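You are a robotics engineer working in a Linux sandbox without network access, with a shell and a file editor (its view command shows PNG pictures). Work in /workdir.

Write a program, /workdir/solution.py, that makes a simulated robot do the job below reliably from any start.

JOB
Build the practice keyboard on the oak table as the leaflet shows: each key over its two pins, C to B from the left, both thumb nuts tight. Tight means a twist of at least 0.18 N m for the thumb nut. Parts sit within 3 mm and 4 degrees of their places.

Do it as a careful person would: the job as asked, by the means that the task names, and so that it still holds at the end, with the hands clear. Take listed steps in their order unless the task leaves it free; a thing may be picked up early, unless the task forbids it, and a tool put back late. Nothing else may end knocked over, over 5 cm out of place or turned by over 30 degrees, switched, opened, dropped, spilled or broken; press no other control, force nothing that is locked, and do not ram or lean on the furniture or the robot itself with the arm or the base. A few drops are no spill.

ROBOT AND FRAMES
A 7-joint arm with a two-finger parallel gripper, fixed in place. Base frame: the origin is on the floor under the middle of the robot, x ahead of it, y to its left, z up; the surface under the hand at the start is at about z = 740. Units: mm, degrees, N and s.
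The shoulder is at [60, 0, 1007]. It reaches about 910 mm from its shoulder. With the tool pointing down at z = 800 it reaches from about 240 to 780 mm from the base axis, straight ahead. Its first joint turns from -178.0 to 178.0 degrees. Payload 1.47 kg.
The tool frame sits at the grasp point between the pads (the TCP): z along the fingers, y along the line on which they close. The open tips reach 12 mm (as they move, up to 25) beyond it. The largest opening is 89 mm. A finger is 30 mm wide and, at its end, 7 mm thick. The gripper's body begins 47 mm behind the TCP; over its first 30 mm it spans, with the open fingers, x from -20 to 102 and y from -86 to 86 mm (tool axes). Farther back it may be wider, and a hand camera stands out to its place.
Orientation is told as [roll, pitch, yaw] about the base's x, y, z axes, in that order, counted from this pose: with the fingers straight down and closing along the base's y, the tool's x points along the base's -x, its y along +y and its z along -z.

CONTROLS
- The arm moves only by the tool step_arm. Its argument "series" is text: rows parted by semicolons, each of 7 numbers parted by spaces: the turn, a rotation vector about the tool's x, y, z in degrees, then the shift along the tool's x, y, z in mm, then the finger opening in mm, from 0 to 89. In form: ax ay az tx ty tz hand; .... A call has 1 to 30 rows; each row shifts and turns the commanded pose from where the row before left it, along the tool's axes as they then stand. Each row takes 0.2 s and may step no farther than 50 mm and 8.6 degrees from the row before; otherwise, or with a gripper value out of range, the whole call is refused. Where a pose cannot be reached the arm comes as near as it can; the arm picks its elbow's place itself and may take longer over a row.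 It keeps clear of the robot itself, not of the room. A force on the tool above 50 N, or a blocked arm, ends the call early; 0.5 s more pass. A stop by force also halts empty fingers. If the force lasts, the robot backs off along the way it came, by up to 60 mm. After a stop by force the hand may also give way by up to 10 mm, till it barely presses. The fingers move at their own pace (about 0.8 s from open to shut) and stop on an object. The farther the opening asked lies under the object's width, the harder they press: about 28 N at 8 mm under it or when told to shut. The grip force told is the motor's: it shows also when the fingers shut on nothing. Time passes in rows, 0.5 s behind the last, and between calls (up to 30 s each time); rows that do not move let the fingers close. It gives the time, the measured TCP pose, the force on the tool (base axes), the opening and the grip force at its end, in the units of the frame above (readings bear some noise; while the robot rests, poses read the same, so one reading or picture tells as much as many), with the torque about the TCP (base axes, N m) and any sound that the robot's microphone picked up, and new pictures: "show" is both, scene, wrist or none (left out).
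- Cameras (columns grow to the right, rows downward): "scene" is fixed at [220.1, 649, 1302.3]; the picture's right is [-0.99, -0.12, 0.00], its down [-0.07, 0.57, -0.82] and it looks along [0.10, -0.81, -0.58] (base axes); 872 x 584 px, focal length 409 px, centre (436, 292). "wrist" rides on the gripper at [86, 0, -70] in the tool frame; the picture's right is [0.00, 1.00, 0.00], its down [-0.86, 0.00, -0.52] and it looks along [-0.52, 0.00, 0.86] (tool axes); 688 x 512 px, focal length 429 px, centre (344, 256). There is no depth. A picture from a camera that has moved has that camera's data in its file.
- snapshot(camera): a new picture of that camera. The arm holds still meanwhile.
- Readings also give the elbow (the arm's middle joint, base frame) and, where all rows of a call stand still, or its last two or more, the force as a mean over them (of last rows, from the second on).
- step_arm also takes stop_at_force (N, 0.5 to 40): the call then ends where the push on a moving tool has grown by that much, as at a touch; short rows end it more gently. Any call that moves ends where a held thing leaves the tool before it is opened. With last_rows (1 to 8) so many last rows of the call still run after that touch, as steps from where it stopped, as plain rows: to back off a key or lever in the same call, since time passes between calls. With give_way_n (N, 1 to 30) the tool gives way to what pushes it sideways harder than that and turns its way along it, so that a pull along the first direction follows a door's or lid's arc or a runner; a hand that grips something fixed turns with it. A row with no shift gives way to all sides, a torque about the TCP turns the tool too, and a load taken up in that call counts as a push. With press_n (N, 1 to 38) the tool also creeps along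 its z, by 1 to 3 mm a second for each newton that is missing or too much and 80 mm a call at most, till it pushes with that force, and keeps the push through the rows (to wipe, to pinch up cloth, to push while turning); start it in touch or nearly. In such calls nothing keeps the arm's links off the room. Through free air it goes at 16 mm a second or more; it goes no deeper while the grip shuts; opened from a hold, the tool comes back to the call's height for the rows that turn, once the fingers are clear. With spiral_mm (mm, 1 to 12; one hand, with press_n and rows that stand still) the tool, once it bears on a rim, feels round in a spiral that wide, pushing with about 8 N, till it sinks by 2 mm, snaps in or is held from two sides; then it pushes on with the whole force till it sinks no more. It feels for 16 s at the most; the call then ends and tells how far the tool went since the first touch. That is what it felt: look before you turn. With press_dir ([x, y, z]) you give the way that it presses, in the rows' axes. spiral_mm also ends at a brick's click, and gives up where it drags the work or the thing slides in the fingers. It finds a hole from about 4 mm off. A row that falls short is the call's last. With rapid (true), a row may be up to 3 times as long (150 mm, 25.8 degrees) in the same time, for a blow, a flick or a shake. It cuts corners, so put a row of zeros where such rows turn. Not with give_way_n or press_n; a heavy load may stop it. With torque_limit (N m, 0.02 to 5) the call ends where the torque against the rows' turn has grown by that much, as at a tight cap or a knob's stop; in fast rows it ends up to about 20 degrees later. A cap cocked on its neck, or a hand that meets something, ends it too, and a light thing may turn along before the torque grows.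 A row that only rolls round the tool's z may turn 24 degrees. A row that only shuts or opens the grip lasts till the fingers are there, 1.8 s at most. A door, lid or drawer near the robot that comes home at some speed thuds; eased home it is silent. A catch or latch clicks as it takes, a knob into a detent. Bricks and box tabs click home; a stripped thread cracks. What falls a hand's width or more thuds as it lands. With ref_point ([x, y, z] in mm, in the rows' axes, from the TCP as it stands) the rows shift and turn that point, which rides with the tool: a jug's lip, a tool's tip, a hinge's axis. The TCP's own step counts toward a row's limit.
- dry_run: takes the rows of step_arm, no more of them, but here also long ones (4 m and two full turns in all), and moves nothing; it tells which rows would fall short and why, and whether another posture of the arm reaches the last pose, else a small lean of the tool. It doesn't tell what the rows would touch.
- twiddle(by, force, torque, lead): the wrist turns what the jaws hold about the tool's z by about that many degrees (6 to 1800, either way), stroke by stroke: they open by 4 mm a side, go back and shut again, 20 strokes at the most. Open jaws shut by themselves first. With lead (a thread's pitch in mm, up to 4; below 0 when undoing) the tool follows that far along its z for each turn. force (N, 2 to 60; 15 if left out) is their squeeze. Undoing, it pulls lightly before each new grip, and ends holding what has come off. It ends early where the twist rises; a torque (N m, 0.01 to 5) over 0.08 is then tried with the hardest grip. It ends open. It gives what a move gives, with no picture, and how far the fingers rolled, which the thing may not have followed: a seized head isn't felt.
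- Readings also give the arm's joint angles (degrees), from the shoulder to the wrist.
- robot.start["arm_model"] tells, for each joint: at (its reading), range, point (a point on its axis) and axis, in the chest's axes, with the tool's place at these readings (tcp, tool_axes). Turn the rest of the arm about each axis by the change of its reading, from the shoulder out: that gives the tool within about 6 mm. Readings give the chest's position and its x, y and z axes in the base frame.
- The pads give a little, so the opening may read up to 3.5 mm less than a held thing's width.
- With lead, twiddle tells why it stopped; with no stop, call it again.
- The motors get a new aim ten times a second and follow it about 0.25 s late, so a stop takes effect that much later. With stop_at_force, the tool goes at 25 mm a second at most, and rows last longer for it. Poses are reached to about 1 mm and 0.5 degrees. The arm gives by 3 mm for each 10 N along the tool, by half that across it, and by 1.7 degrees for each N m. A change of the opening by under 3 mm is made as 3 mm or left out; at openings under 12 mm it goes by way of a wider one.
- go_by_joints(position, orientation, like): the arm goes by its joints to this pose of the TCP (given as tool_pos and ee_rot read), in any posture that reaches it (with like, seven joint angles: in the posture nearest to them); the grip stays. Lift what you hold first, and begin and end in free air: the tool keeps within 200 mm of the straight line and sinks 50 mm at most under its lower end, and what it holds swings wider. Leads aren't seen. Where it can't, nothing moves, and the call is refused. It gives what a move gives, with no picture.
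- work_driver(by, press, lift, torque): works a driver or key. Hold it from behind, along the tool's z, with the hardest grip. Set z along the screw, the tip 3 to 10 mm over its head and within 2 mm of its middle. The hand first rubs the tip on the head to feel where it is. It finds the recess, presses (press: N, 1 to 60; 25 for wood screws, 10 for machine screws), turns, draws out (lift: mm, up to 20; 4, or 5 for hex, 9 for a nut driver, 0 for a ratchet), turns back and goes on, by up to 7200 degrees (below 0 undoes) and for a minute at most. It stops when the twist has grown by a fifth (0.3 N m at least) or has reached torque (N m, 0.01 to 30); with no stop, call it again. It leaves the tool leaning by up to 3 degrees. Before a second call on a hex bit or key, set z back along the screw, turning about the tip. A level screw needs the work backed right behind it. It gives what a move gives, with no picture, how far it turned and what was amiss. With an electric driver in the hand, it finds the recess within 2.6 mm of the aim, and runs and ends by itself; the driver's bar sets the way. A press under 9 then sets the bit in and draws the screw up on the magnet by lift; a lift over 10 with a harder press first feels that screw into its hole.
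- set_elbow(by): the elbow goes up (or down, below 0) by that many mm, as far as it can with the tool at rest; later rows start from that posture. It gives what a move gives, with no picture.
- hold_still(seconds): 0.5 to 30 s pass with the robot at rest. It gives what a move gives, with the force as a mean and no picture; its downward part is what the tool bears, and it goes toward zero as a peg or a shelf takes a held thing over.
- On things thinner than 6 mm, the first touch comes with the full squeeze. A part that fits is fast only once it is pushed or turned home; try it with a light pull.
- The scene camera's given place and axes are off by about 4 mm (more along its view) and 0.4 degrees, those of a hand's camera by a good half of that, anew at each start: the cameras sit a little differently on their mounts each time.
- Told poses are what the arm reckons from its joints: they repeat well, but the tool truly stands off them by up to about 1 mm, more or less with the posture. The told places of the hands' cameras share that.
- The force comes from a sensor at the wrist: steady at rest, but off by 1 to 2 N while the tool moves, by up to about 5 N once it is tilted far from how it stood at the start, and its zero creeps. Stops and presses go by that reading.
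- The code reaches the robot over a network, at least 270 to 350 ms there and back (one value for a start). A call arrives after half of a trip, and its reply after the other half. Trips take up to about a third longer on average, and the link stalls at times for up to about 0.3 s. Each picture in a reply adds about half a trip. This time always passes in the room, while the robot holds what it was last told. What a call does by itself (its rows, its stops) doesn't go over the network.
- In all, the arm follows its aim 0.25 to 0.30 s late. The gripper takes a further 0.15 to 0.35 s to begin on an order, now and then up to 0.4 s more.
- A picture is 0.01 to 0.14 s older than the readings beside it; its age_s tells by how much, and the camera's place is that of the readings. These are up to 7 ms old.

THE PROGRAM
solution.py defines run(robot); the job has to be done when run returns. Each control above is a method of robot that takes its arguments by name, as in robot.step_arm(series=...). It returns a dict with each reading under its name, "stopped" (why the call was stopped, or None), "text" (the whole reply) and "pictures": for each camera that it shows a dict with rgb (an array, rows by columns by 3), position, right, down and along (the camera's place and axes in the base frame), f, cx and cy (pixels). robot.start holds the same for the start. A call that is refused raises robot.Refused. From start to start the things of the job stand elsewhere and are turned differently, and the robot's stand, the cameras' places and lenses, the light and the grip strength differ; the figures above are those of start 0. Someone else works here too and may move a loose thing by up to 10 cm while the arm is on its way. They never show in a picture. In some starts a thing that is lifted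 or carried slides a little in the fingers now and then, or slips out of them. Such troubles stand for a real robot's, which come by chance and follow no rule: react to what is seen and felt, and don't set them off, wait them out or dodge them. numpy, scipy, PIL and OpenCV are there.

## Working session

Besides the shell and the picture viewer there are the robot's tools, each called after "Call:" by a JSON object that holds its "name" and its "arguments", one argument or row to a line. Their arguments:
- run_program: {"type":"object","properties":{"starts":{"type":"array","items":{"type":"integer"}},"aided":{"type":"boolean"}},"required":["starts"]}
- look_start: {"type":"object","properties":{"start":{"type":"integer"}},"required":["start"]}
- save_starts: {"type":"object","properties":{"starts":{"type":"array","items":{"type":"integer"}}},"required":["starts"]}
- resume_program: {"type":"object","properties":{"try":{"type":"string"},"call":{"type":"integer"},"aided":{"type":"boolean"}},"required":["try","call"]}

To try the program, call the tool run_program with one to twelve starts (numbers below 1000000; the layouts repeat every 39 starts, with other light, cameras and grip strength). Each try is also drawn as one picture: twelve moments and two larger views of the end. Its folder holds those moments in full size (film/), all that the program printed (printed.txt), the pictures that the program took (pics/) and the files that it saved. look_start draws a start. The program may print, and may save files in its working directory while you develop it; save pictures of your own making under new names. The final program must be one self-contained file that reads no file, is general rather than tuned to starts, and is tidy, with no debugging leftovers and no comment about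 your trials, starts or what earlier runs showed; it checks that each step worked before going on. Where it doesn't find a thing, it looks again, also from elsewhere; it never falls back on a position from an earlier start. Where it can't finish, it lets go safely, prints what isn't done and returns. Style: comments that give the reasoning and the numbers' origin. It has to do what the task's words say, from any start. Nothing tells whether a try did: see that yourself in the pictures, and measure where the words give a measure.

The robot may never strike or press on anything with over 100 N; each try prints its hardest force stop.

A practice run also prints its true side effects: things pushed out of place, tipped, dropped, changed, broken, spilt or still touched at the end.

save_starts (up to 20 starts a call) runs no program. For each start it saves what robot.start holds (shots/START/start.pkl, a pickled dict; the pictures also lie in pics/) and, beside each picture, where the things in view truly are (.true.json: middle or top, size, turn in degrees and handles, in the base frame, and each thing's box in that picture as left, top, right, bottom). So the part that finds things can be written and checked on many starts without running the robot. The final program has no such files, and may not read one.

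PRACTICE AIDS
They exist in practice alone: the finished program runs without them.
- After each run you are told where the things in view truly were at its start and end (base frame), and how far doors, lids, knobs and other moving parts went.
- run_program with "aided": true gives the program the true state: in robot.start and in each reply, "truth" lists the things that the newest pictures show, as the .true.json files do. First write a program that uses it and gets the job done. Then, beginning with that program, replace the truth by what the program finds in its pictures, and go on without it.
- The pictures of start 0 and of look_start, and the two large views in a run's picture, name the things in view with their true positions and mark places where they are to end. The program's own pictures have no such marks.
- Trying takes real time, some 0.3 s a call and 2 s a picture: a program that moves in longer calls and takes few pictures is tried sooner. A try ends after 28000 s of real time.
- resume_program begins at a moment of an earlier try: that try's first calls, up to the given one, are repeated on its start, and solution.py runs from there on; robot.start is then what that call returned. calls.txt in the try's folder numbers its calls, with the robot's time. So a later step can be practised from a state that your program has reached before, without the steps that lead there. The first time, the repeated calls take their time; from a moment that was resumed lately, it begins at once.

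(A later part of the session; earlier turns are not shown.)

```bash
cd /workdir; cat src/e_plan.py src/f_job.py
```

```text
# ---------------------------------------------------------------- room to move

def hand_points(opening):
    """Points on the outside of the fingers, knuckles, camera and wrist, in the tool's axes."""
    tip, inner = tip_length(opening), opening / 2
    fingers = [[x, side * (inner + out), tip - up] for x in np.linspace(-15, 15, 5) for side in (-1, 1)
               for out, up in ((0, 0), (3.5, 0), (7, 0), (7, 10), (10, 20), (12, 35))]
    return np.vstack([fingers, box(-20, 20, -inner - 42, inner + 42, tip - 50, -100), box(60, 105, -25, 25, -47, -100),
                      box(-65, -30, -20, 20, -90, -150), box(-50, 50, -50, 50, -150, -280)])


def part_points(shape):
    corners = np.vstack([corners for corners, _ in shape.solids])
    (_, right, _), (_, left, _) = corners.min(0), corners.max(0)
    return np.array([[x, y, 0] for x in np.linspace(shape.front, shape.back, 12) for y in (right, left)])


def gap_to(part, points):
    """About how far the points stay from a part; below zero inside it."""
    local, gaps = apply(inv(part.pose), points), []
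    for corners, _ in part.shape.solids:
        low = [*corners.min(0)[:2], -np.inf]
        gaps.append(np.maximum(low - local, local - corners.max(0)).max(-1).min())
    return min(gaps)


def gap_to_leaflet(leaflet, points):
    x, y, z = apply(inv(leaflet), points).reshape(-1, 3).T
    return np.max([abs(y) - 222, z - 268, .512 * z - .859 * x, x - 175], 0).min()


def arc_of(T):
    """A tool pose as radius, bearing, height, the wrist's turn against the bearing, lean and side lean."""
    yaw, pitch, roll = Rotation.from_matrix(T[:3, :3] * [1, -1, -1]).as_euler('ZYX', degrees=True)
    toward = bearing(T[:2, 3])
    return np.array([radius(T[:2, 3]), toward, T[2, 3], wrap(yaw - toward), -pitch, roll])


def sweep(arcs):
    """Rows round the base through these arcs.  The wrist never has to pass its stop, which lies at 180."""
    poses = []
    for a, b in zip(arcs, arcs[1:]):
        d = b - a
        way = np.linalg.norm([d[0], np.radians(d[1]) * max(a[0], b[0]), d[2]])
        turn = np.linalg.norm([d[1] + d[3], d[4], d[5]])
        for r, toward, z, wrist, lean, side in np.linspace(a, b, int(max(way / 32, turn / 7)) + 2)[1:]:
            poses.append(hand_pose(*polar(r, toward), z, toward + wrist, lean, side))
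    return poses


Grasp = namedtuple('Grasp', 'tool opening')   # the tool's pose on the part, and the opening round it


def any_grasps(shape):
    """Grasps that will do to carry a part, the upright ones near its middle first.

    Leaning the hand adds up to 150 mm of reach.  Sideways it may lean 30 degrees at the most: a key that the
    pads have tipped by less than 35 falls back on its underside.
    """
    options = []
    for corners, _ in shape.solids:
        (front, right, _), (back, left, top) = corners.min(0), corners.max(0)
        edges = [np.linspace([front, y, top], [back, y, top], int(back - front)) for y in (right, left)]
        for x, turn, lean, side in product(np.linspace(front + 11, back - 11, int(back - front) // 30 + 1),
                                           (0, 180), (0, 15, 30, 45), range(-30, 31, 5)):
            slant = np.radians(abs(side))
            width = (left - right) * np.cos(slant) + (top - 6) * np.sin(slant)
            tool = hand_pose(x, (left + right) / 2, top / 2 + 3, turn, lean, side)
            fingers = hand_points(width + 8)
            tool = tool @ pose(z=(apply(tool, fingers)[:, 2].min() - 2.5) / -tool[2, 2])
            # Both pads have to cover 12 mm of a top edge.
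            covered = min(((abs(p[:, 0]) < 15) & (p[:, 2] < tip_length(width) - 3)).sum()
                          for p in (apply(inv(tool), edge) for edge in edges))
            if covered >= 12 and gap_to(Part(shape, np.eye(4)), apply(tool, fingers)) > 1:
                options.append((3 * abs(side) + lean + abs(x) / 3, Grasp(tool, width + 8)))
    return [grasp for _, grasp in sorted(options, key=lambda option: option[0])]


# ---------------------------------------------------------------- the job

Hold = namedtuple('Hold', 'places tips opening pins lowest')
# places: where along the part the fingers go; they then pass between the rows of pins and leave the holes in view.
# tips: the fingertips' height over the part's underside.  opening: round the part, to take it and to leave it.
# pins: the top of what the part goes over.  lowest: the fingertips stay above the neighbours, whose top this is.
HOLDS = {'white': Hold((-26, 23), 7, 20, PIN_TOP, KEY_TOP),
         'sharp': Hold((-26, 23), 7, 20, PIN_TOP, KEY_TOP),
         'block': Hold((37, -20), 20, 35, STUD_TOP, KEY_TOP),
         'rail': Hold((20,), 5, 22, STUD_TOP, KEY_TOP + 12),
         'nut': Hold((0,), 3, 35, STUD_TOP, NUT_SEAT)}
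CARRY = 96.         # a carried part's underside over the table, clear of the studs
LOOK_OPENING = 50.  # leaves a part in view between the fingers
# Holes leave about 0.7 mm of play, and the hand is off by about as much: after a miss it tries the next millimetre.
NUDGES = [pose(x, y) for x, y in sorted(product(range(-2, 3), repeat=2), key=np.linalg.norm)[:13]]
TWIST = .27         # N m: half as much again as the job asks for
PITCH = 1.          # the studs are M6
IN_HAND = np.array([10, .5, 3, .5, 3, .3])   # the pads leave a part free only to slide and tip between them


class Job:
    def __init__(self, robot):
        self.robot, self.arm = robot, Arm(robot)
        self.camera = Camera(robot.start['pictures']['wrist'], self.arm.at)
        self.frame = self.leaflet = None
        self.loose = []     # the parts on the table
        self.spots = []     # where long parts have lain: known to be bare table
        self.held = None    # the part in the fingers, with its pose on the tool
        self.todo = [list(step) for step in STEPS]

    # ---- moving

    def room(self, points, ignore=None):
        """The least gap between these points and anything known."""
        points = points.reshape(-1, 3)
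        gaps = [radius(points.T).min() - 90]
        if self.leaflet is not None:
            gaps.append(gap_to_leaflet(self.leaflet, points) - 5)
        if self.frame is not None:
            gaps += [gap_to(Part(shape, self.frame), points) for shape in (BOARD, PINS)]
        return min(gaps + [gap_to(part, points) for part in self.loose if part is not ignore])

    def can_reach(self, *poses):
        return all(abs(arc_of(T)[3]) < 168 and self.arm.joints(T) is not None for T in poses)

    def travel(self, goal, opening=None):
        """Swing to a pose, if need be by way of a nearer or higher arc."""
        arm = self.arm
        body = hand_points(max(arm.width, opening or 0))
        if self.held:
            body = np.vstack([body, apply(self.held.pose, part_points(self.held.shape))])
        start, end = arc_of(arm.aim), arc_of(goal)
        routes = [[start, end]]
        for up in (0, 80, 200):
            for r in (650, 570, 490, 410, 330):
                z = max(start[2], end[2]) + up
                routes.append([start, np.r_[r, start[1], z, start[3:]], np.r_[r, end[1], z, end[3:]], end])
        needed = min(15, *(self.room(apply(T, body)) - 1 for T in (arm.aim, goal)))
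        for route in routes:
            poses = sweep(route)
            if self.room(np.array([apply(T, body) for T in poses])) > needed \
                    and all(arm.joints(T) is not None for T in poses[1::3]):
                break
        else:
            raise Trouble('there is no free way for the hand')
        stopped = arm.through(poses + [goal], opening)
        if stopped:
            raise Trouble(stopped)

    def move(self, goal, step=15, opening=None):
        stopped = self.arm.line(goal, step, opening)
        if stopped:
            raise Trouble(stopped)

    def feel(self, goal, step, force):
        """Move straight and gently.  False if something was in the way."""
        return not self.arm.line(goal, step, stop_at_force=force)

    # ---- looking

    def look(self):
        view = View(self.robot.snapshot(camera='wrist')['pictures']['wrist'], self.arm.width, self.camera)
        if self.leaflet is not None:
            view.hide(apply(self.leaflet, LEAFLET))
        return view

    def overlook(self, r, toward):
        """A picture straight down.  Farther out the hand goes higher, to pass over the leaflet."""
        T = hand_pose(0, 0, 0, toward, 31 if r > 450 else 22)
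        T[:3, 3] = np.r_[polar(r, toward), np.interp(r, (380, 600), (1100, 1170))] \
            - T[:3, :3] @ self.camera.on_tool[:3, 3]
        self.travel(T, 89)
        return self.look()

    def look_round(self, shift=0):
        """Two arcs of overlapping pictures that cover the table on both sides of the frame."""
        toward = bearing(self.frame[:2, 3]) + shift
        return [self.overlook(690, toward + turn) for turn in (-42, -14, 14, 42)] \
            + [self.overlook(390, toward + turn) for turn in (58, 29, 0, -29, -58)]

    def survey(self):
        """Find the frame, learn how the camera sits, and find the leaflet and the parts."""
        views = []
        for r, toward in [(420, b) for b in (15, 50, -20, 85, -55)] + [(690, b) for b in range(-50, 100, 28)]:
            views.append(self.overlook(r, toward))
            self.frame = find_frame(views)
            if self.frame is not None:
                break
        else:
            raise Trouble('the frame is not to be seen')
        views += self.look_round()
        self.leaflet = find_leaflet(views, self.frame)
        if self.leaflet is None:
            raise Trouble('the leaflet is not to be seen')
        for view in views:
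            view.hide(apply(self.leaflet, LEAFLET))
        self.calibrate(views)
        self.update(views)

    def calibrate(self, views):
        """Views of the felts from all sides show how the camera sits; those from where keys go in place the frame."""
        close = []
        for x, y, z, yaw in ((-30, -20, 180, -100), (-30, 20, 180, 100), (0, 45, 120, 0), (0, -45, 120, 0)):
            self.travel(self.frame @ hand_pose(x, y, z, yaw), 89)
            close.append(self.look())
        leeway = [10, 10, 1, 1e-3, 1e-3, 5]
        frame, tally = fit(FRAME, self.frame, views + close, leeway, (20, 10, 5, 3, 1.5), calibrate=True)
        frame, tally = fit(FRAME, frame, close[2:], leeway, (2, 1.5))
        if agreement(tally) < .7:
            raise Trouble('the frame cannot be measured')
        self.frame = frame

    def update(self, views):
        """Take the parts that these views show in place of those remembered there."""
        found = find_parts(views, self.frame)
        for part in self.loose:
            in_view = any(view.colours(spine(part))[1].all() for view in views)
            if not in_view and not any(covers(other, spine(part), 2).any() for other in found):
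                found.append(part)
        self.loose = found

    # ---- taking a part

    def upright_grasp(self, part, ignore=None):
        """A grasp with which the part can be set in, or None."""
        hold, options = HOLDS[part.shape.kind], []
        turns = {'rail': (0, 180), 'nut': range(0, 360, 30)}.get(part.shape.kind, (0,))
        for rank, x in enumerate(hold.places):
            for turn in turns:
                tool = pose(yaw=turn) @ hand_pose(x, 0, hold.tips + tip_length(part.shape.width), 0)
                T = part.pose @ tool
                gap = self.room(apply(T, hand_points(hold.opening)), ignore or part)
                if gap > 0 and self.can_reach(T, raised(T, CARRY)):
                    options.append((min(gap, 4) - rank - abs(arc_of(T)[3]) / 200, Grasp(tool, hold.opening)))
        return max(options, key=lambda option: option[0])[1] if options else None

    def free_spot(self, part, tool):
        """A pose in which the part, held with this grasp, can be laid down and then be taken upright; or None."""
        options = []
        for spot in self.spots:
            for turn in (0, 180):
                lying = Part(part.shape, spot @ pose(yaw=turn) @ pose(-part.shape.middle[0]))
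                T = lying.pose @ tool
                gap = self.room(np.vstack([apply(lying.pose, part_points(part.shape)), apply(T, hand_points(35))]), part)
                if gap > 3 and self.can_reach(T, raised(T, CARRY)) and self.upright_grasp(lying, part):
                    options.append((min(gap, 15) - abs(arc_of(T)[3]) / 10, lying.pose))
        return max(options, key=lambda option: option[0])[1] if options else None

    def take(self, part, grasp):
        """Look closely, grip and lift."""
        arm, shape = self.arm, part.shape
        self.travel(part.pose @ grasp.tool @ pose(z=-CARRY), LOOK_OPENING)
        seen = confirm(shape, part.pose, [self.look()], (8, 4, 2, 1.5))
        if seen is None:
            raise Trouble(f'the {shape.name} is not where it was')
        part.pose = seen.pose
        T = part.pose @ grasp.tool
        self.move(T @ pose(z=-50), opening=grasp.opening)
        self.move(T @ pose(z=-36))
        if not self.feel(T, 3, 5):
            raise Trouble(f'the fingers met something at the {shape.name}')
        arm.grip(0)
        if not grasp.opening - 16 < arm.width < grasp.opening - 3:
            raise Trouble(f'the {shape.name} is not in the fingers')
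        self.loose.remove(part)
        if shape.kind in ('white', 'block'):
            self.spots.append(part.pose @ pose(shape.middle[0]))
        self.held = Part(shape, inv(grasp.tool))
        self.move(raised(T, 40))
        self.move(raised(T, 40) @ pose(z=40 - CARRY))

    def lay_down(self, place):
        """Lay the held part on the table in this pose."""
        arm, T = self.arm, place @ inv(self.held.pose)
        self.travel(raised(T, CARRY))
        self.move(raised(T, 25))
        self.feel(raised(T, -2), 2, 3)
        arm.grip(arm.width + 8)
        self.loose.append(Part(self.held.shape, place))
        self.held = None
        self.move(arm.aim @ pose(z=-CARRY))

    def bring_near(self, part):
        """Move a part that cannot be taken upright to a spot where it can."""
        for grasp in any_grasps(part.shape):
            T = part.pose @ grasp.tool
            if self.can_reach(T, raised(T, 40), T @ pose(z=-CARRY)) \
                    and self.room(apply(T, hand_points(grasp.opening)), part) > 1:
                spot = self.free_spot(part, grasp.tool)
                if spot is not None:
                    self.take(part, grasp)
                    return self.lay_down(spot)
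        raise Trouble(f'the {part.shape.name} cannot be reached')

    def fetch(self, shape):
        """End with a part of this shape upright in the fingers."""
        parts = sorted((part for part in self.loose if part.shape is shape), key=lambda part: radius(part.middle))
        if not parts:
            raise Trouble(f'no {shape.name} is to be seen')
        for part in parts:
            grasp = self.upright_grasp(part)
            if grasp:
                return self.take(part, grasp)
        self.bring_near(parts[0])
        return self.fetch(shape)

    # ---- setting it in

    def measure(self):
        """Learn how the part sits in the fingers now."""
        view, shape, best = self.look(), self.held.shape, (0, None)
        for slide in (0, -6, 6, -12, 12):
            T, tally = fit(shape, view.tool @ self.held.pose @ pose(slide), [view], IN_HAND, (16, 8, 4, 2))
            best = max(best, (min(agreement(tally), agreement(tally[len(shape.solids):])), T), key=lambda b: b[0])
            if best[0] > .6:
                break
        if best[0] < .4:
            raise Trouble(f'the {shape.name} cannot be made out in the fingers')
        self.held.pose = inv(view.tool) @ best[1]

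    def come_over(self, goal):
        """Bring the held part to just over the pins.  Returns how far their tops are above goal."""
        height = self.frame[2, 3] + HOLDS[self.held.shape.kind].pins - goal[2, 3]
        self.move(raised(goal, height + 12) @ inv(self.held.pose))
        self.measure()
        for gap in (7, 2.5):   # the second step corrects the first
            self.move(raised(goal, height + gap) @ inv(self.held.pose), 2)
        return height

    def set_in(self, goal):
        """Lower the held part over its pins as far as the fingers have room, and let it slide home."""
        arm, shape = self.arm, self.held.shape
        hold = HOLDS[shape.kind]
        for nudge in NUDGES:
            height = self.come_over(nudge @ goal)
            T = nudge @ goal @ inv(self.held.pose)
            tips = apply(T, hand_points(arm.width))[:, 2].min()
            above = max(self.frame[2, 3] + hold.lowest + 1.5 - tips, .5)
            if not (self.feel(raised(T, max(height - 4, above)), 1, 3) and self.feel(raised(T, above), 2, 3.5)):
                continue
            arm.grip(hold.opening - 2)
            self.held, T = None, raised(T, above)
            self.move(raised(T, 25))
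            self.move(raised(T, 60), opening=89)
            if sits(shape, goal, self.look()):
                return
            # It has stuck on the way down, so the fingers can take it again where they left it.
            self.move(raised(T, 25), opening=hold.opening - 2)
            self.feel(T, 2, 3)
            arm.grip(0)
            if arm.width < shape.width - 4:
                raise Trouble(f'the {shape.name} does not sit right and cannot be taken again')
            self.held = Part(shape, inv(T) @ raised(goal, 5))
            self.move(raised(T, 25), 5)
        raise Trouble(f'the {shape.name} does not go over its pins')

    def start_nut(self, goal):
        """Set the held nut on its stud, whose tip enters it by 5 mm before the thread bites."""
        for nudge in NUDGES:
            height = self.come_over(nudge @ goal)
            T = nudge @ goal @ inv(self.held.pose)
            self.feel(raised(T, height - 8), 1, 5)
            if self.arm.at[2, 3] - T[2, 3] < height - 2.5:
                self.arm.grip(HOLDS['nut'].opening)
                nut, self.held = self.arm.at @ self.held.pose, None
                return nut
        raise Trouble('the thumb nut does not go on its stud')

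    def tighten(self, nut, seat):
        """Screw a nut down.  Between the runs of strokes a picture shows how far it has come."""
        arm, hold, tight = self.arm, HOLDS['nut'], False
        for _ in range(8):
            self.move(hand_pose(*nut[:2, 3], nut[2, 3] + hold.tips + tip_length(NUT.width), yaw_of(arm.aim)))
            stopped = arm.note(self.robot.twiddle(by=1800, force=15, torque=TWIST, lead=PITCH))
            guess = pose(*nut[:2, 3], max(arm.at[2, 3] - hold.tips - tip_length(NUT.width), seat))
            seen, tally = fit(NUT, guess, [self.look()], [.1, .1, 5, 1e-3, 1e-3, 1e-3], (16, 8, 4, 2))
            if agreement(tally) < .6:
                raise Trouble('the thumb nut is no longer on its stud')
            nut[2, 3] = max(seen[2, 3], seat)
            tight = 'torque asked' in (stopped or '')
            if tight:
                break
        self.unwind()
        if not tight or nut[2, 3] > seat + 2.5:
            raise Trouble('the thumb nut does not come down tight')

    def unwind(self):
        """Rise, and turn the wrist back to the middle of its range."""
        self.move(raised(self.arm.aim, 40))
        self.move(self.arm.aim @ pose(yaw=-self.arm.reading['joint angles'][6]))

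    def install(self, place):
        goal = self.frame @ place.pose
        self.fetch(place.shape)
        if place.shape is NUT:   # any turn will do, so the wrist takes the middle of its range
            goal = goal @ pose(yaw=-arc_of(goal @ inv(self.held.pose))[3])
        self.travel(raised(goal, CARRY - place.pose[2, 3]) @ inv(self.held.pose))
        if place.shape is NUT:
            self.tighten(self.start_nut(goal), goal[2, 3])
        else:
            self.set_in(goal)

    # ---- when something has gone wrong

    def let_go(self):
        """Draw the hand back.  What it still holds is laid on the table."""
        arm = self.arm
        if arm.width < 5:
            self.held = None
        if not self.held:
            arm.grip(min(arm.width + 8, 89))
        arm.line(arm.aim @ pose(z=min(arm.aim[2, 3] - TABLE - CARRY - 40, 0)), 15)
        if self.held:
            spot = self.free_spot(self.held, inv(self.held.pose))
            if spot is None:
                raise Trouble(f'there is no room to lay the {self.held.shape.name} down')
            self.lay_down(spot)

    def recover(self, shape, attempt):
        """Look again: first where the hand was, then all round, and each time from elsewhere."""
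        here = self.arm.at[:2, 3]
        self.let_go()
        r = np.clip(radius(here) + 30, 360, 700)
        self.update([self.overlook(r, bearing(here) + turn) for turn in (-9, 9)])
        if not any(part.shape is shape for part in self.loose):
            self.update(self.look_round((14, -14, 0)[attempt % 3]))

    def build(self):
        for step in self.todo:
            failures = Counter()
            while step:
                # A part that has failed twice waits for the rest of its step, which also makes room on the table.
                place = min(step, key=lambda place: failures[place.name] // 2)
                try:
                    self.install(place)
                    step.remove(place)
                except Trouble:
                    failures[place.name] += 1
                    if failures[place.name] == 6:
                        raise
                    self.recover(place.shape, failures[place.name])


def run(robot):
    job = Job(robot)
    try:
        job.survey()
        job.build()
    except Trouble as trouble:
        print(trouble)
```

```bash
cd /workdir/dev; cat trace.py mk.py res.py sm.sh tr.sh st.py ed.py data.py; ls ../runs | tail -30; ls ../runs/016*/ | head -40
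```

```text
import sys as _sys, pickle as _pickle, time as _time
_log=open('trace.txt','w',buffering=1);_views=[];_J=[]
def _p(*a): print(*a,file=_log)
def _who():
    f=_sys._getframe(2);n=[]
    while f:
        if f.f_code.co_name[0] not in '_<' and 'solution' in f.f_code.co_filename and f.f_code.co_name not in('run','through','note'): n.append(f.f_code.co_name)
        f=f.f_back
    return '<'.join(n[:3])
def _rel(T):
    F=_J[0].frame if _J and _J[0].frame is not None else np.eye(4)
    T=inv(F)@T;return '(%.2f %.2f %.2f | %.2f %.2f %.2f)'%(*T[:3,3],*Rotation.from_matrix(T[:3,:3] if T[2,2]>-.5 else T[:3,:3]*[1,-1,-1]).as_euler('ZYX',degrees=True))
class _Robot:
    def __init__(s,r): s.r=r;s.start=r.start;s.Refused=r.Refused;s.n=globals().get('_N0',0)
    def __getattr__(s,k):
        def call(**kw):
            s.n+=1
            try: o=getattr(s.r,k)(**kw)
            except s.Refused as e: _p('#%d'%s.n,k,_who(),'REFUSED',e);raise
            if 'tool_pos' in o:
                T=pose(*o['tool_pos'],*o['ee_rot'][::-1]);T[:3,:3]=T[:3,:3]@LEVEL
                extra=[l for l in o['text'].split('\n') if l.split(':')[0] not in('t','tool_pos','ee_rot','wrist_force','moment','width','grasp_force','joint angles','elbow','chest position','chest axes','mean force') and 'joints allow' not in l]
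                extra=[l[:110] for l in extra]
                _p('#%d t%.0f'%(s.n,o['t']),k if k!='step_arm' else '',_who(),_rel(T),'F',*o['wrist_force'],'M',*o['moment'],'w',o['width'],o['grasp_force'],'q',*[int(x) for x in o['joint angles']],*extra)
            else: _p('#%d'%s.n,k,_who(),'view',len(_views))
            return o
        return call
_look=Job.look
def _look2(self):
    v=_look(self);v.fits=[];v.opening=self.arm.width;v.label=_sys._getframe(1).f_code.co_name;_views.append(v);return v
Job.look=_look2
_fit=fit
def fit(shape,T,views,*a,**k):
    R,t=_fit(shape,T,views,*a,**k);w=_who()
    if 'find_' not in w:
        _p('   fit',shape.name,w,_rel(R),'moved',(inv(T)@R)[:3,3].round(2),turn_of(inv(T)@R).round(2),t.astype(int).tolist())
        for v in views: getattr(v,'fits',[]).append((shape.name,R))
    if k.get('calibrate'): c=views[0].camera.correction;_p('   mount',c[:3,3].round(2),turn_of(c).round(3))
    return R,t
_ti=Trouble.__init__
def _ti2(s,*a): _p('   !! TROUBLE',*a,_who());_ti(s,*a)
Trouble.__init__=_ti2
_ji=Job.__init__
def _ji2(s,r): _J.append(s);_ji(s,r)
Job.__init__=_ji2
_fp=find_parts
def find_parts(views,*a,**k):
    P=_fp(views,*a,**k);_p('   parts',len(P),*['%s(%.0f,%.0f,%.0f)%.2f'%(p.shape.name[:3],*p.middle[:2],yaw_of(p.pose),p.score) for p in P]);return P
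_states={}
def _state(j):
    P=lambda p:(p.shape.name,p.pose.tolist())
    return dict(cam={k:v.tolist() for k,v in j.camera.__dict__.items()},frame=j.frame.tolist(),leaflet=j.leaflet.tolist(),loose=[P(p) for p in j.loose],spots=[T.tolist() for T in j.spots],held=P(j.held) if j.held else None,todo=[[p.name for p in st] for st in j.todo],opening=j.arm.opening,aim=j.arm.aim.tolist())
_in=Job.install
def _in2(s,place,*a):
    _p('==',place.name,'at call',s.robot.n);_states[s.robot.n]=_state(s);return _in(s,place,*a)
Job.install=_in2
def _save():
    _pickle.dump(_states,open('jobs.pkl','wb'))
    j=_J[0];_pickle.dump(dict(views=[(v.told,v.opening,v.label,v.fits) for v in _views],cam=j.camera.__dict__,frame=j.frame,leaflet=j.leaflet,loose=[(p.shape.name,p.pose) for p in j.loose]),open('state.pkl','wb'))
    _p('cpu',_time.process_time())
_run=run
def run(robot):
    try: _run(_Robot(robot))
    finally: _save()
import sys,glob
src=''.join(open(f).read() for f in sorted(glob.glob('/workdir/src/[a-z]_*.py')))
open('/workdir/dev/sol.py','w').write(src)
for t in sys.argv[1:]: src+='\n\n'+open('/workdir/dev/'+t).read()
open('/workdir/solution.py','w').write(src)
# usage: res.py RUN START CALL [tails]  -> solution.py that resumes from the job state saved at that call
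import sys,pickle,subprocess,numpy as np
run,s,call=map(int,sys.argv[1:4])
S=pickle.load(open(f'/workdir/runs/{run:03d}_start{s}/jobs.pkl','rb'))[call]
st=pickle.load(open(f'/workdir/shots/{s%39}/start.pkl','rb'))
A={k:st[k] for k in('arm_model','chest axes','chest position')}
open('/workdir/dev/_res.py','w').write(f'''
_N0={call};_S={S!r};_A={A!r}
def _resume_init(s,robot):
    robot.start={{**robot.start,**_A}}
    SH={{x.name:x for x in [*WHITE_KEYS.values(),SHARP,BLOCK,RAIL,NUT]}}
    P=lambda p:Part(SH[p[0]],np.array(p[1]))
    real=Camera.__init__;Camera.__init__=lambda c,*a:c.__dict__.update({{k:np.array(v) for k,v in _S['cam'].items()}})
    robot.start['pictures']={{'wrist':None}};_real_init(s,robot)
    s.frame,s.leaflet=np.array(_S['frame']),np.array(_S['leaflet']);s.loose=[P(p) for p in _S['loose']]
    s.spots=[np.array(T) for T in _S['spots']];s.held=_S['held'] and P(_S['held'])
    s.todo=[[p for p in st if p.name in sum(_S['todo'],[])] for st in STEPS];s.arm.opening=_S['opening']
_real_init=Job.__init__;Job.__init__=_resume_init;Job.survey=lambda s:None
''')
subprocess.run(['python','/workdir/dev/mk.py','_res.py',*sys.argv[4:],'trace.py'])
#!/bin/bash
# summary of a run: troubles and stops
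for f in /workdir/runs/$(printf %03d $1)_start${2:-*}/trace.txt; do echo "--- $(dirname $f | xargs basename) $(grep -o 'parts [0-9]*' $f | tr '\n' ' ') $(tail -1 $f)"; awk '/^==/{p=$2" "$3" "$4} /TROUBLE|REFUSED/{print p": "substr($0,1,170)} /stopped in/&&!/lay_down/{if(/force on the tool changed/&&/set_in|start_nut/)c[p]++; else {i=index($0,"stopped in");print p": "$1,$3,substr($0,i,110)}} END{for(k in c)printf "[%s x%d] ",k,c[k];print ""}' $f | sed 's/<install//; s/<build//'; done
#!/bin/bash
# tr.sh RUN START FROM_PATTERN N
f=$(printf "/workdir/runs/%03d_start%s/trace.txt" $1 $2)
grep -m1 -A${4:-30} -- "$3" $f | grep -v "snapshot" | sed 's/<install//; s/<build//; s/line<move/mv/; s/line<feel/feel/; s/<fetch//g' | cut -c1-${5:-175}
import pickle,glob,numpy as np,cv2
from data import *
from montage import montage
SH={s.name:s for s in [*WHITE_KEYS.values(),SHARP,BLOCK,RAIL,NUT,FRAME]}
def load(run,s):
    d=f'/workdir/runs/{run:03d}_start{s}';S=pickle.load(open(d+'/state.pkl','rb'))
    cam=Camera.__new__(Camera);cam.__dict__.update(S['cam'])
    P=[pic(f) for f in sorted(glob.glob(d+'/pics/*wrist.png'))];P=P[len(P)-len(S['views']):]
    V=[]
    for p,(told,op,label,fits) in zip(P,S['views']):
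        v=View(p,op,cam);v.label=label;v.fits=fits;V.append(v)
    return S,V
def sub(f,a,b):
    f='/workdir/src/'+f;s=open(f).read();assert s.count(a)==1,(f,s.count(a),a);open(f,'w').write(s.replace(a,b))
def between(f,a,b,new):
    """replace from the start of a up to the start of b (None: end of file)"""
    f='/workdir/src/'+f;s=open(f).read();assert s.count(a)==1,(f,s.count(a),a);i=s.index(a);j=s.index(b,i+1) if b else len(s);open(f,'w').write(s[:i]+new+s[j:])
import glob,json,pickle,cv2,numpy as np
def pic(f):
    d=json.load(open(f[:-4]+'.json'));d={k:np.array(v) if isinstance(v,list) else v for k,v in d.items()};d['rgb']=cv2.imread(f)[...,::-1].copy();return d
def pics(run,s): return [pic(f) for f in sorted(glob.glob(f'/workdir/runs/{run:03d}_start{s}/pics/*wrist.png'))[1:]]
def truth(s):
    out=[]
    for f in glob.glob(f'/workdir/shots/{s%39}/pics/*.true.json'):
        for t in json.load(open(f))['things']:
            if not any(t['centre']==o['centre'] for o in out): out.append(t)
    return out
S7=[1,3,6,9,12,14,17,19,24,30,33,36]
from sol import *
def cam_for(s):
    st=pickle.load(open(f'/workdir/shots/{s%39}/start.pkl','rb'))
    class R: start=st
    return Camera(st['pictures']['wrist'],Arm(R).at)
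def views(run,s,opening=89):
    c=cam_for(s);return [View(p,opening,c) for p in pics(run,s)]
NAMES={'red':'C','orange':'D','yellow':'E','green':'F','blue':'G','purple':'A','pink':'B'}
def true_parts(s):
    out=[]
    for t in truth(s):
        n=t['name'].split()[0];c=t['centre']
        sh=WHITE_KEYS[NAMES[n]] if n in NAMES else {'sharp':SHARP,'end':BLOCK,'key':RAIL,'thumb':NUT}[n]
        T=pose(c[0],c[1],740,t['yaw']+(0 if sh is RAIL else 90))@pose(-sh.middle[0],-(sh.dot[:,1].mean() if sh.kind=='white' else 0))
        out.append((sh,T))
    return out
def draw(v,items,sc=1,mask=True):
    im=cv2.resize(v.image[...,::-1].astype(np.uint8),None,fx=sc,fy=sc,interpolation=cv2.INTER_CUBIC)
    if mask: cv2.drawContours(im,cv2.findContours(cv2.resize(v.clear,None,fx=sc,fy=sc,interpolation=0),1,2)[0],-1,(0,255,0),1)
    for sh,T in items:
        p=outline(sh,T,v)[0]
        for a in v.project(apply(T,p)): cv2.circle(im,tuple(np.round((a*sc-.5)*16).astype(int)),16,(255,0,255),-1,cv2.LINE_AA,4)
    return im
002_start1
004_start0
005_start0
006_start0
007_start1
007_start12
007_start14
007_start17
007_start19
007_start24
007_start3
007_start30
007_start33
007_start36
007_start6
007_start9
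008_start1
009_start1
010_start1
011_start1
012_start1
013_start1
014_start1
015_start1
016_start11
016_start17
016_start19
016_start33
016_start36
016_start6
../runs/016_start11/:
calls.txt
film
film.png
jobs.pkl
pics
printed.txt
solution.py
state.pkl
trace.txt

../runs/016_start17/:
calls.txt
film
film.png
jobs.pkl
pics
printed.txt
solution.py
state.pkl
trace.txt

../runs/016_start19/:
calls.txt
film
film.png
jobs.pkl
pics
printed.txt
solution.py
state.pkl
trace.txt

../runs/016_start33/:
calls.txt
film
film.png
jobs.pkl
pics
printed.txt
```

```bash
cd /workdir/dev; ./sm.sh 16; nproc; free -g
```

```text
--- 016_start11 parts 16 parts 6 parts 15 parts 4 parts 0 parts 0 parts 0  cpu 12.380303241
D key at:    !! TROUBLE no D key is to be seen fetch
D key at:    !! TROUBLE the D key is not where it was take<bring_near<fetch
D key at:    !! TROUBLE the D key is not where it was take<bring_near<fetch
D key at:    !! TROUBLE the D key is not where it was take<bring_near<fetch
D key at:    !! TROUBLE the D key is not where it was take<bring_near<fetch
D key at:    !! TROUBLE the D key is not where it was take<bring_near<fetch
[B key at x1] [C key at x1] [F key at x1] [E key at x1] 
--- 016_start17 parts 17 parts 7 parts 7 parts 1 parts 1 parts 1 parts 7  cpu 14.881534596
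D key at:    !! TROUBLE the D key cannot be reached bring_near<fetch
D key at:    !! TROUBLE the D key cannot be reached bring_near<fetch
D key at: #174 line<feel<take stopped in row 12: the force on the tool changed by as much as was asked; the commanded pose now lies on the r
D key at:    !! TROUBLE the fingers met something at the D key take<bring_near<fetch
D key at: #187 line<move<take stopped in row 3: the held thing left the tool; the commanded pose is now the measured one
D key at:    !! TROUBLE stopped in row 3: the held thing left the tool; the commanded pose is now the measured one move<take<bring_near
D key at: !! stopped stopped in row 3: the held thing left the tool; the commanded pose is now the measured one move<take<bring_nea
D key at:    !! TROUBLE the D key is not where it was take<fetch<fetch
D sharp at: #259 line<move<take stopped in row 3: the held thing left the tool; the commanded pose is now the measured one
D sharp at:    !! TROUBLE stopped in row 3: the held thing left the tool; the commanded pose is now the measured one move<take<fetch
D sharp at: !! stopped stopped in row 3: the held thing left the tool; the commanded pose is now the measured one move<take<fetch
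left end block:    !! TROUBLE the end block cannot be made out in the fingers measure<come_over<set_in
left end block:    !! TROUBLE stopped in row 13: the held thing left the tool; the commanded pose is now the measured one travel<lay_down<let_go
[left end block x6] 
--- 016_start19 parts 17  cpu 7.30349027
[right thumb nut x2] [left end block x3] [F key at x1] [left thumb nut x1] 
--- 016_start33 parts 17 parts 5 parts 5 parts 1 parts 1 parts 1  cpu 10.347825697
D key at:    !! TROUBLE the D key is not where it was take<bring_near<fetch
D key at:    !! TROUBLE the D key is not where it was take<bring_near<fetch
D key at:    !! TROUBLE the D key is not where it was take<bring_near<fetch
D key at:    !! TROUBLE the D key is not where it was take<bring_near<fetch
D key at:    !! TROUBLE the D key is not where it was take<bring_near<fetch
D key at:    !! TROUBLE the D key is not where it was take<bring_near<fetch
[A key at x1] 
--- 016_start36 parts 17 parts 4 parts 15 parts 2 parts 15 parts 8 parts 10 parts 4 parts 10 parts 2 parts 10  cpu 25.072068075
D key at:    !! TROUBLE stopped in row 7: the held thing left the tool; the commanded pose is now the measured one travel<lay_down<bring_near
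D key at:    !! TROUBLE no D key is to be seen fetch
D key at:    !! TROUBLE no D key is to be seen fetch
D key at:    !! TROUBLE no D key is to be seen fetch
D key at:    !! TROUBLE no D key is to be seen fetch
D key at:    !! TROUBLE no D key is to be seen fetch

--- 016_start6 parts 17 parts 7 parts 6 parts 7 parts 5 parts 3  cpu 9.040566585
D key at:    !! TROUBLE the D key cannot be reached bring_near<fetch
D key at:    !! TROUBLE the D key cannot be reached bring_near<fetch
D key at:    !! TROUBLE the D key cannot be reached bring_near<fetch
D key at:    !! TROUBLE the D key cannot be reached bring_near<fetch
D key at:    !! TROUBLE the D key cannot be reached bring_near<fetch
D key at:    !! TROUBLE the D key cannot be reached bring_near<fetch
[G key at x1] 
2
               total        used        free      shared  buff/cache   available
Mem:               3           0           3           0           0           3
Swap:              0           0           0
```

```bash
cd /workdir/dev; ./tr.sh 16 33 "== D key" 14 260; echo; ./tr.sh 16 11 "== D key" 45 230 | tail -16; echo; ./tr.sh 16 36 "== D key" 20 260
```

```text
== D key at call 47
#48 t95  travel<take<bring_near (149.67 277.48 118.49 | 80.63 -29.90 -10.00) F 0.1 -0.3 0.2 M 0.02 -0.01 -0.01 w 49.6 0.0 q 35 61 41 63 -15 42 -61
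   fit D key confirm<take<bring_near (184.54 364.20 1.29 | -99.24 -0.00 0.00) moved [ 0.05 -0.08 -0.  ] [ 0.    0.   -0.01] [[121, 116], [0, 0], [14, 14], [18, 18]]
   !! TROUBLE the D key is not where it was take<bring_near
#50 t97  grip<let_go<recover (149.53 277.20 118.29 | 80.53 -29.90 -10.00) F -0.1 -0.2 0.0 M 0.03 -0.02 -0.01 w 57.6 0.1 q 35 61 41 63 -15 42 -61
#51 t99  line<let_go<recover (144.64 268.65 135.09 | 80.63 -29.90 -10.00) F -0.2 0.1 -0.2 M 0.01 -0.03 -0.02 w 57.6 0.0 q 33 58 42 66 -14 43 -62
#52 t102  travel<overlook<recover (74.13 143.79 327.09 | 9.33 -31.10 0.10) F 0.0 -0.2 0.0 M 0.02 0.0 0.0 w 89.0 0.0 q 31 15 25 95 -10 39 6
#54 t105  travel<overlook<recover (11.09 341.08 327.39 | 27.13 -31.00 -0.00) F -0.1 -0.3 0.2 M 0.03 -0.01 0.0 w 89.0 0.1 q 43 16 32 94 -14 40 8
   parts 5 D k(354,790,-54)0.95 G k(178,489,137)0.94 A k(341,651,147)0.90 B k(246,496,135)0.84 F k(304,566,138)0.72
== D key at call 55
#56 t109  travel<take<bring_near (149.39 276.07 117.49 | 80.83 -30.20 -10.20) F -0.1 -0.1 0.3 M 0.01 -0.03 -0.02 w 49.6 0.1 q 34 61 43 64 -17 42 -61

#78 t151  travel<overlook<look_round (-358.96 -404.54 267.74 | -59.85 -21.90 0.10) F 0.3 -0.2 0.0 M 0.03 0.06 0.0 w 88.8 0.0 q 13 -50 -23 154 -26 53 21
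   parts 15 G k(38,535,133)0.95 D k(283,829,-103)0.94 sha(444,202,-45)0.92 end(628,333,-48)0.92 sha(508,259,-45)0.91 F k(155,673,136)0.91 sha(370,149,132)0.91 sha(494,234,-46)0.89 end(576,249,-43)0.89 key(218,326,-47)0.86 B k(97,5
== D key at call 79
#80 t161  travel<take<bring_near (125.08 -45.67 156.94 | 7.25 -28.20 -0.40) F 0.4 -0.1 -0.4 M 0.01 0.05 0.04 w 50.1 0.2 q 60 24 -10 107 11 19 -9
#81 t165  travel<take<bring_near (142.04 274.35 116.64 | 31.65 -29.90 -0.20) F 0.4 0.0 -0.2 M 0.02 0.04 0.05 w 50.1 0.1 q 77 49 -3 73 6 26 -5
   fit D key confirm<take<bring_near (195.25 303.90 0.54 | -148.61 -0.00 -0.00) moved [ 0.11 -0.14  0.  ] [-0.    0.   -0.06] [[133, 133], [8, 6], [14, 14], [18, 18]]
   !! TROUBLE the D key is not where it was take<bring_near
#83 t167  grip<let_go<recover (142.25 273.86 116.24 | 31.65 -29.90 -0.10) F 0.2 -0.1 -0.1 M 0.02 0.02 0.04 w 57.9 0.1 q 77 49 -3 73 6 26 -5
#84 t168  line<let_go<recover (132.98 268.42 133.54 | 31.65 -30.00 -0.10) F 0.3 -0.1 -0.4 M 0.04 0.03 0.04 w 57.9 0.1 q 77 45 -3 77 6 26 -5
#85 t171  travel<overlook<recover (90.08 123.99 327.44 | 21.05 -31.30 -0.10) F 0.4 -0.2 -0.2 M 0.04 0.04 0.05 w 88.8 0.0 q 73 13 -7 95 3 39 -2
#87 t174  travel<overlook<recover (-14.35 304.33 326.74 | 39.05 -30.90 -0.30) F 0.6 -0.1 -0.1 M 0.03 0.06 0.06 w 88.8 0.0 q 86 14 -2 95 0 39 0
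   parts 4 G k(38,535,133)0.91 B k(97,565,135)0.85 F k(155,673,136)0.82 A k(211,691,134)0.60
== E key at call 88
#89 t180  travel<take (-218.75 333.00 128.54 | -91.25 -0.20 -0.10) F 0.2 -0.1 -0.1 M 0.02 0.03 0.0 w 50.1 0.1 q 112 20 -13 107 6 52 142
   fit E key confirm<take (-219.71 308.22 0.54 | -91.58 0.00 -0.00) moved [ 0.07 -0.01  0.  ] [ 0.    0.   -0.15] [[102, 102], [54, 54], [14, 14], [20, 20]]
#91 t182  mv<take (-219.53 333.63 82.64 | -91.15 -0.20 -0.00) F 0.4 -0.1 0.0 M 0.03 0.06 0.0 w 20.1 0.0 q 111 24 -12 109 7 46 141

== D key at call 49
#50 t104  travel<take<bring_near (137.52 193.01 100.14 | 90.66 -44.70 -9.70) F 0.1 -0.2 0.4 M -0.05 0.03 0.06 w 49.9 0.1 q 25 72 57 64 -12 43 -78
   fit D key confirm<take<bring_near (159.78 279.69 0.14 | 90.62 -0.00 -0.00) moved [ 0.57 -1.46  0.  ] [0.   0.   0.02] [[147, 133], [37, 29], [14, 14], [18, 18]]
#52 t106  mv<take (145.68 225.32 67.64 | 90.96 -45.10 -10.10) F 0.0 0.2 0.4 M -0.07 0.01 0.07 w 22.1 0.1 q 32 77 55 56 -13 42 -79
#53 t108  mv<take (148.23 233.81 58.04 | 90.96 -45.10 -10.10) F -0.1 -0.2 0.4 M -0.05 0.01 0.05 w 22.1 0.1 q 34 79 55 53 -13 42 -79
#54 t111  feel<take (154.82 259.61 32.54 | 90.86 -45.10 -10.00) F 0.1 -0.2 0.5 M -0.06 0.02 0.07 w 22.1 0.2 q 42 85 54 41 -13 45 -80
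#55 t113  grip<take<bring_near (154.96 259.33 33.64 | 90.86 -45.20 -10.10) F 0.2 0.3 2.4 M -0.03 0.03 0.09 w 12.0 20.0 q 42 85 54 41 -13 45 -80
#56 t114  mv<take (154.40 259.90 72.74 | 90.86 -45.00 -10.00) F 0.1 -0.2 -0.4 M -0.05 0.01 0.05 w 12.0 19.9 q 40 80 54 45 -12 46 -78
#57 t116  mv<take (144.97 221.36 112.74 | 90.96 -45.00 -10.10) F 0.0 -0.2 -0.3 M -0.06 0.0 0.05 w 12.0 19.4 q 31 72 55 58 -12 44 -77
#58 t118  travel<lay_down<bring_near (-18.53 310.64 128.14 | 89.36 -45.30 -9.90) F 0.0 -0.4 0.3 M -0.02 0.02 0.05 w 0.0 16.5 q 22 52 58 106 -11 14 -62 stopped in row 7: the held thing left the tool; the commanded pose is now the measured one
   !! TROUBLE stopped in row 7: the held thing left the tool; the commanded pose is now the measured one travel<lay_down<bring_near
#59 t120  grip<let_go<recover (-18.32 310.57 128.14 | 89.26 -45.30 -9.90) F 0.2 -0.3 0.3 M -0.02 0.04 0.07 w 7.9 0.0 q 22 52 58 106 -11 14 -62
#60 t121  line<let_go<recover (-20.37 305.41 133.34 | 89.26 -45.30 -9.90) F 0.1 -0.3 0.4 M -0.04 0.02 0.06 w 7.9 0.1 q 20 51 59 107 -11 14 -62
#61 t124  travel<overlook<recover (24.89 213.38 326.14 | 24.66 -31.10 0.40) F -0.2 -0.2 -0.4 M 0.1 -0.04 0.02 w 88.8 0.0 q 43 15 29 95 -11 40 7
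#63 t127  travel<overlook<recover (-90.74 386.49 326.84 | 42.86 -31.10 0.20) F 0.0 -0.2 -0.1 M 0.07 0.01 0.04 w 88.8 0.0 q 55 16 37 95 -15 40 9
   parts 4 A k(283,732,128)0.97 F k(224,669,134)0.94 G k(125,545,138)0.91 B k(154,623,139)0.90
#65 t135  travel<overlook<look_round (-65.37 -474.57 321.14 | -38.84 -30.70 0.40) F 0.0 0.1 -0.6 M 0.06 -0.07 0.0 w 88.8 0.1 q 4 13 2 97 0 39 0
#66 t137  travel<overlook<look_round (-153.95 -561.77 325.64 | -49.54 -30.70 0.40) F 0.2 0.3 -0.7 M 0.03 -0.06 -0.01 w 88.8 0.0 q -2 12 -2 97 1 39 -1
```

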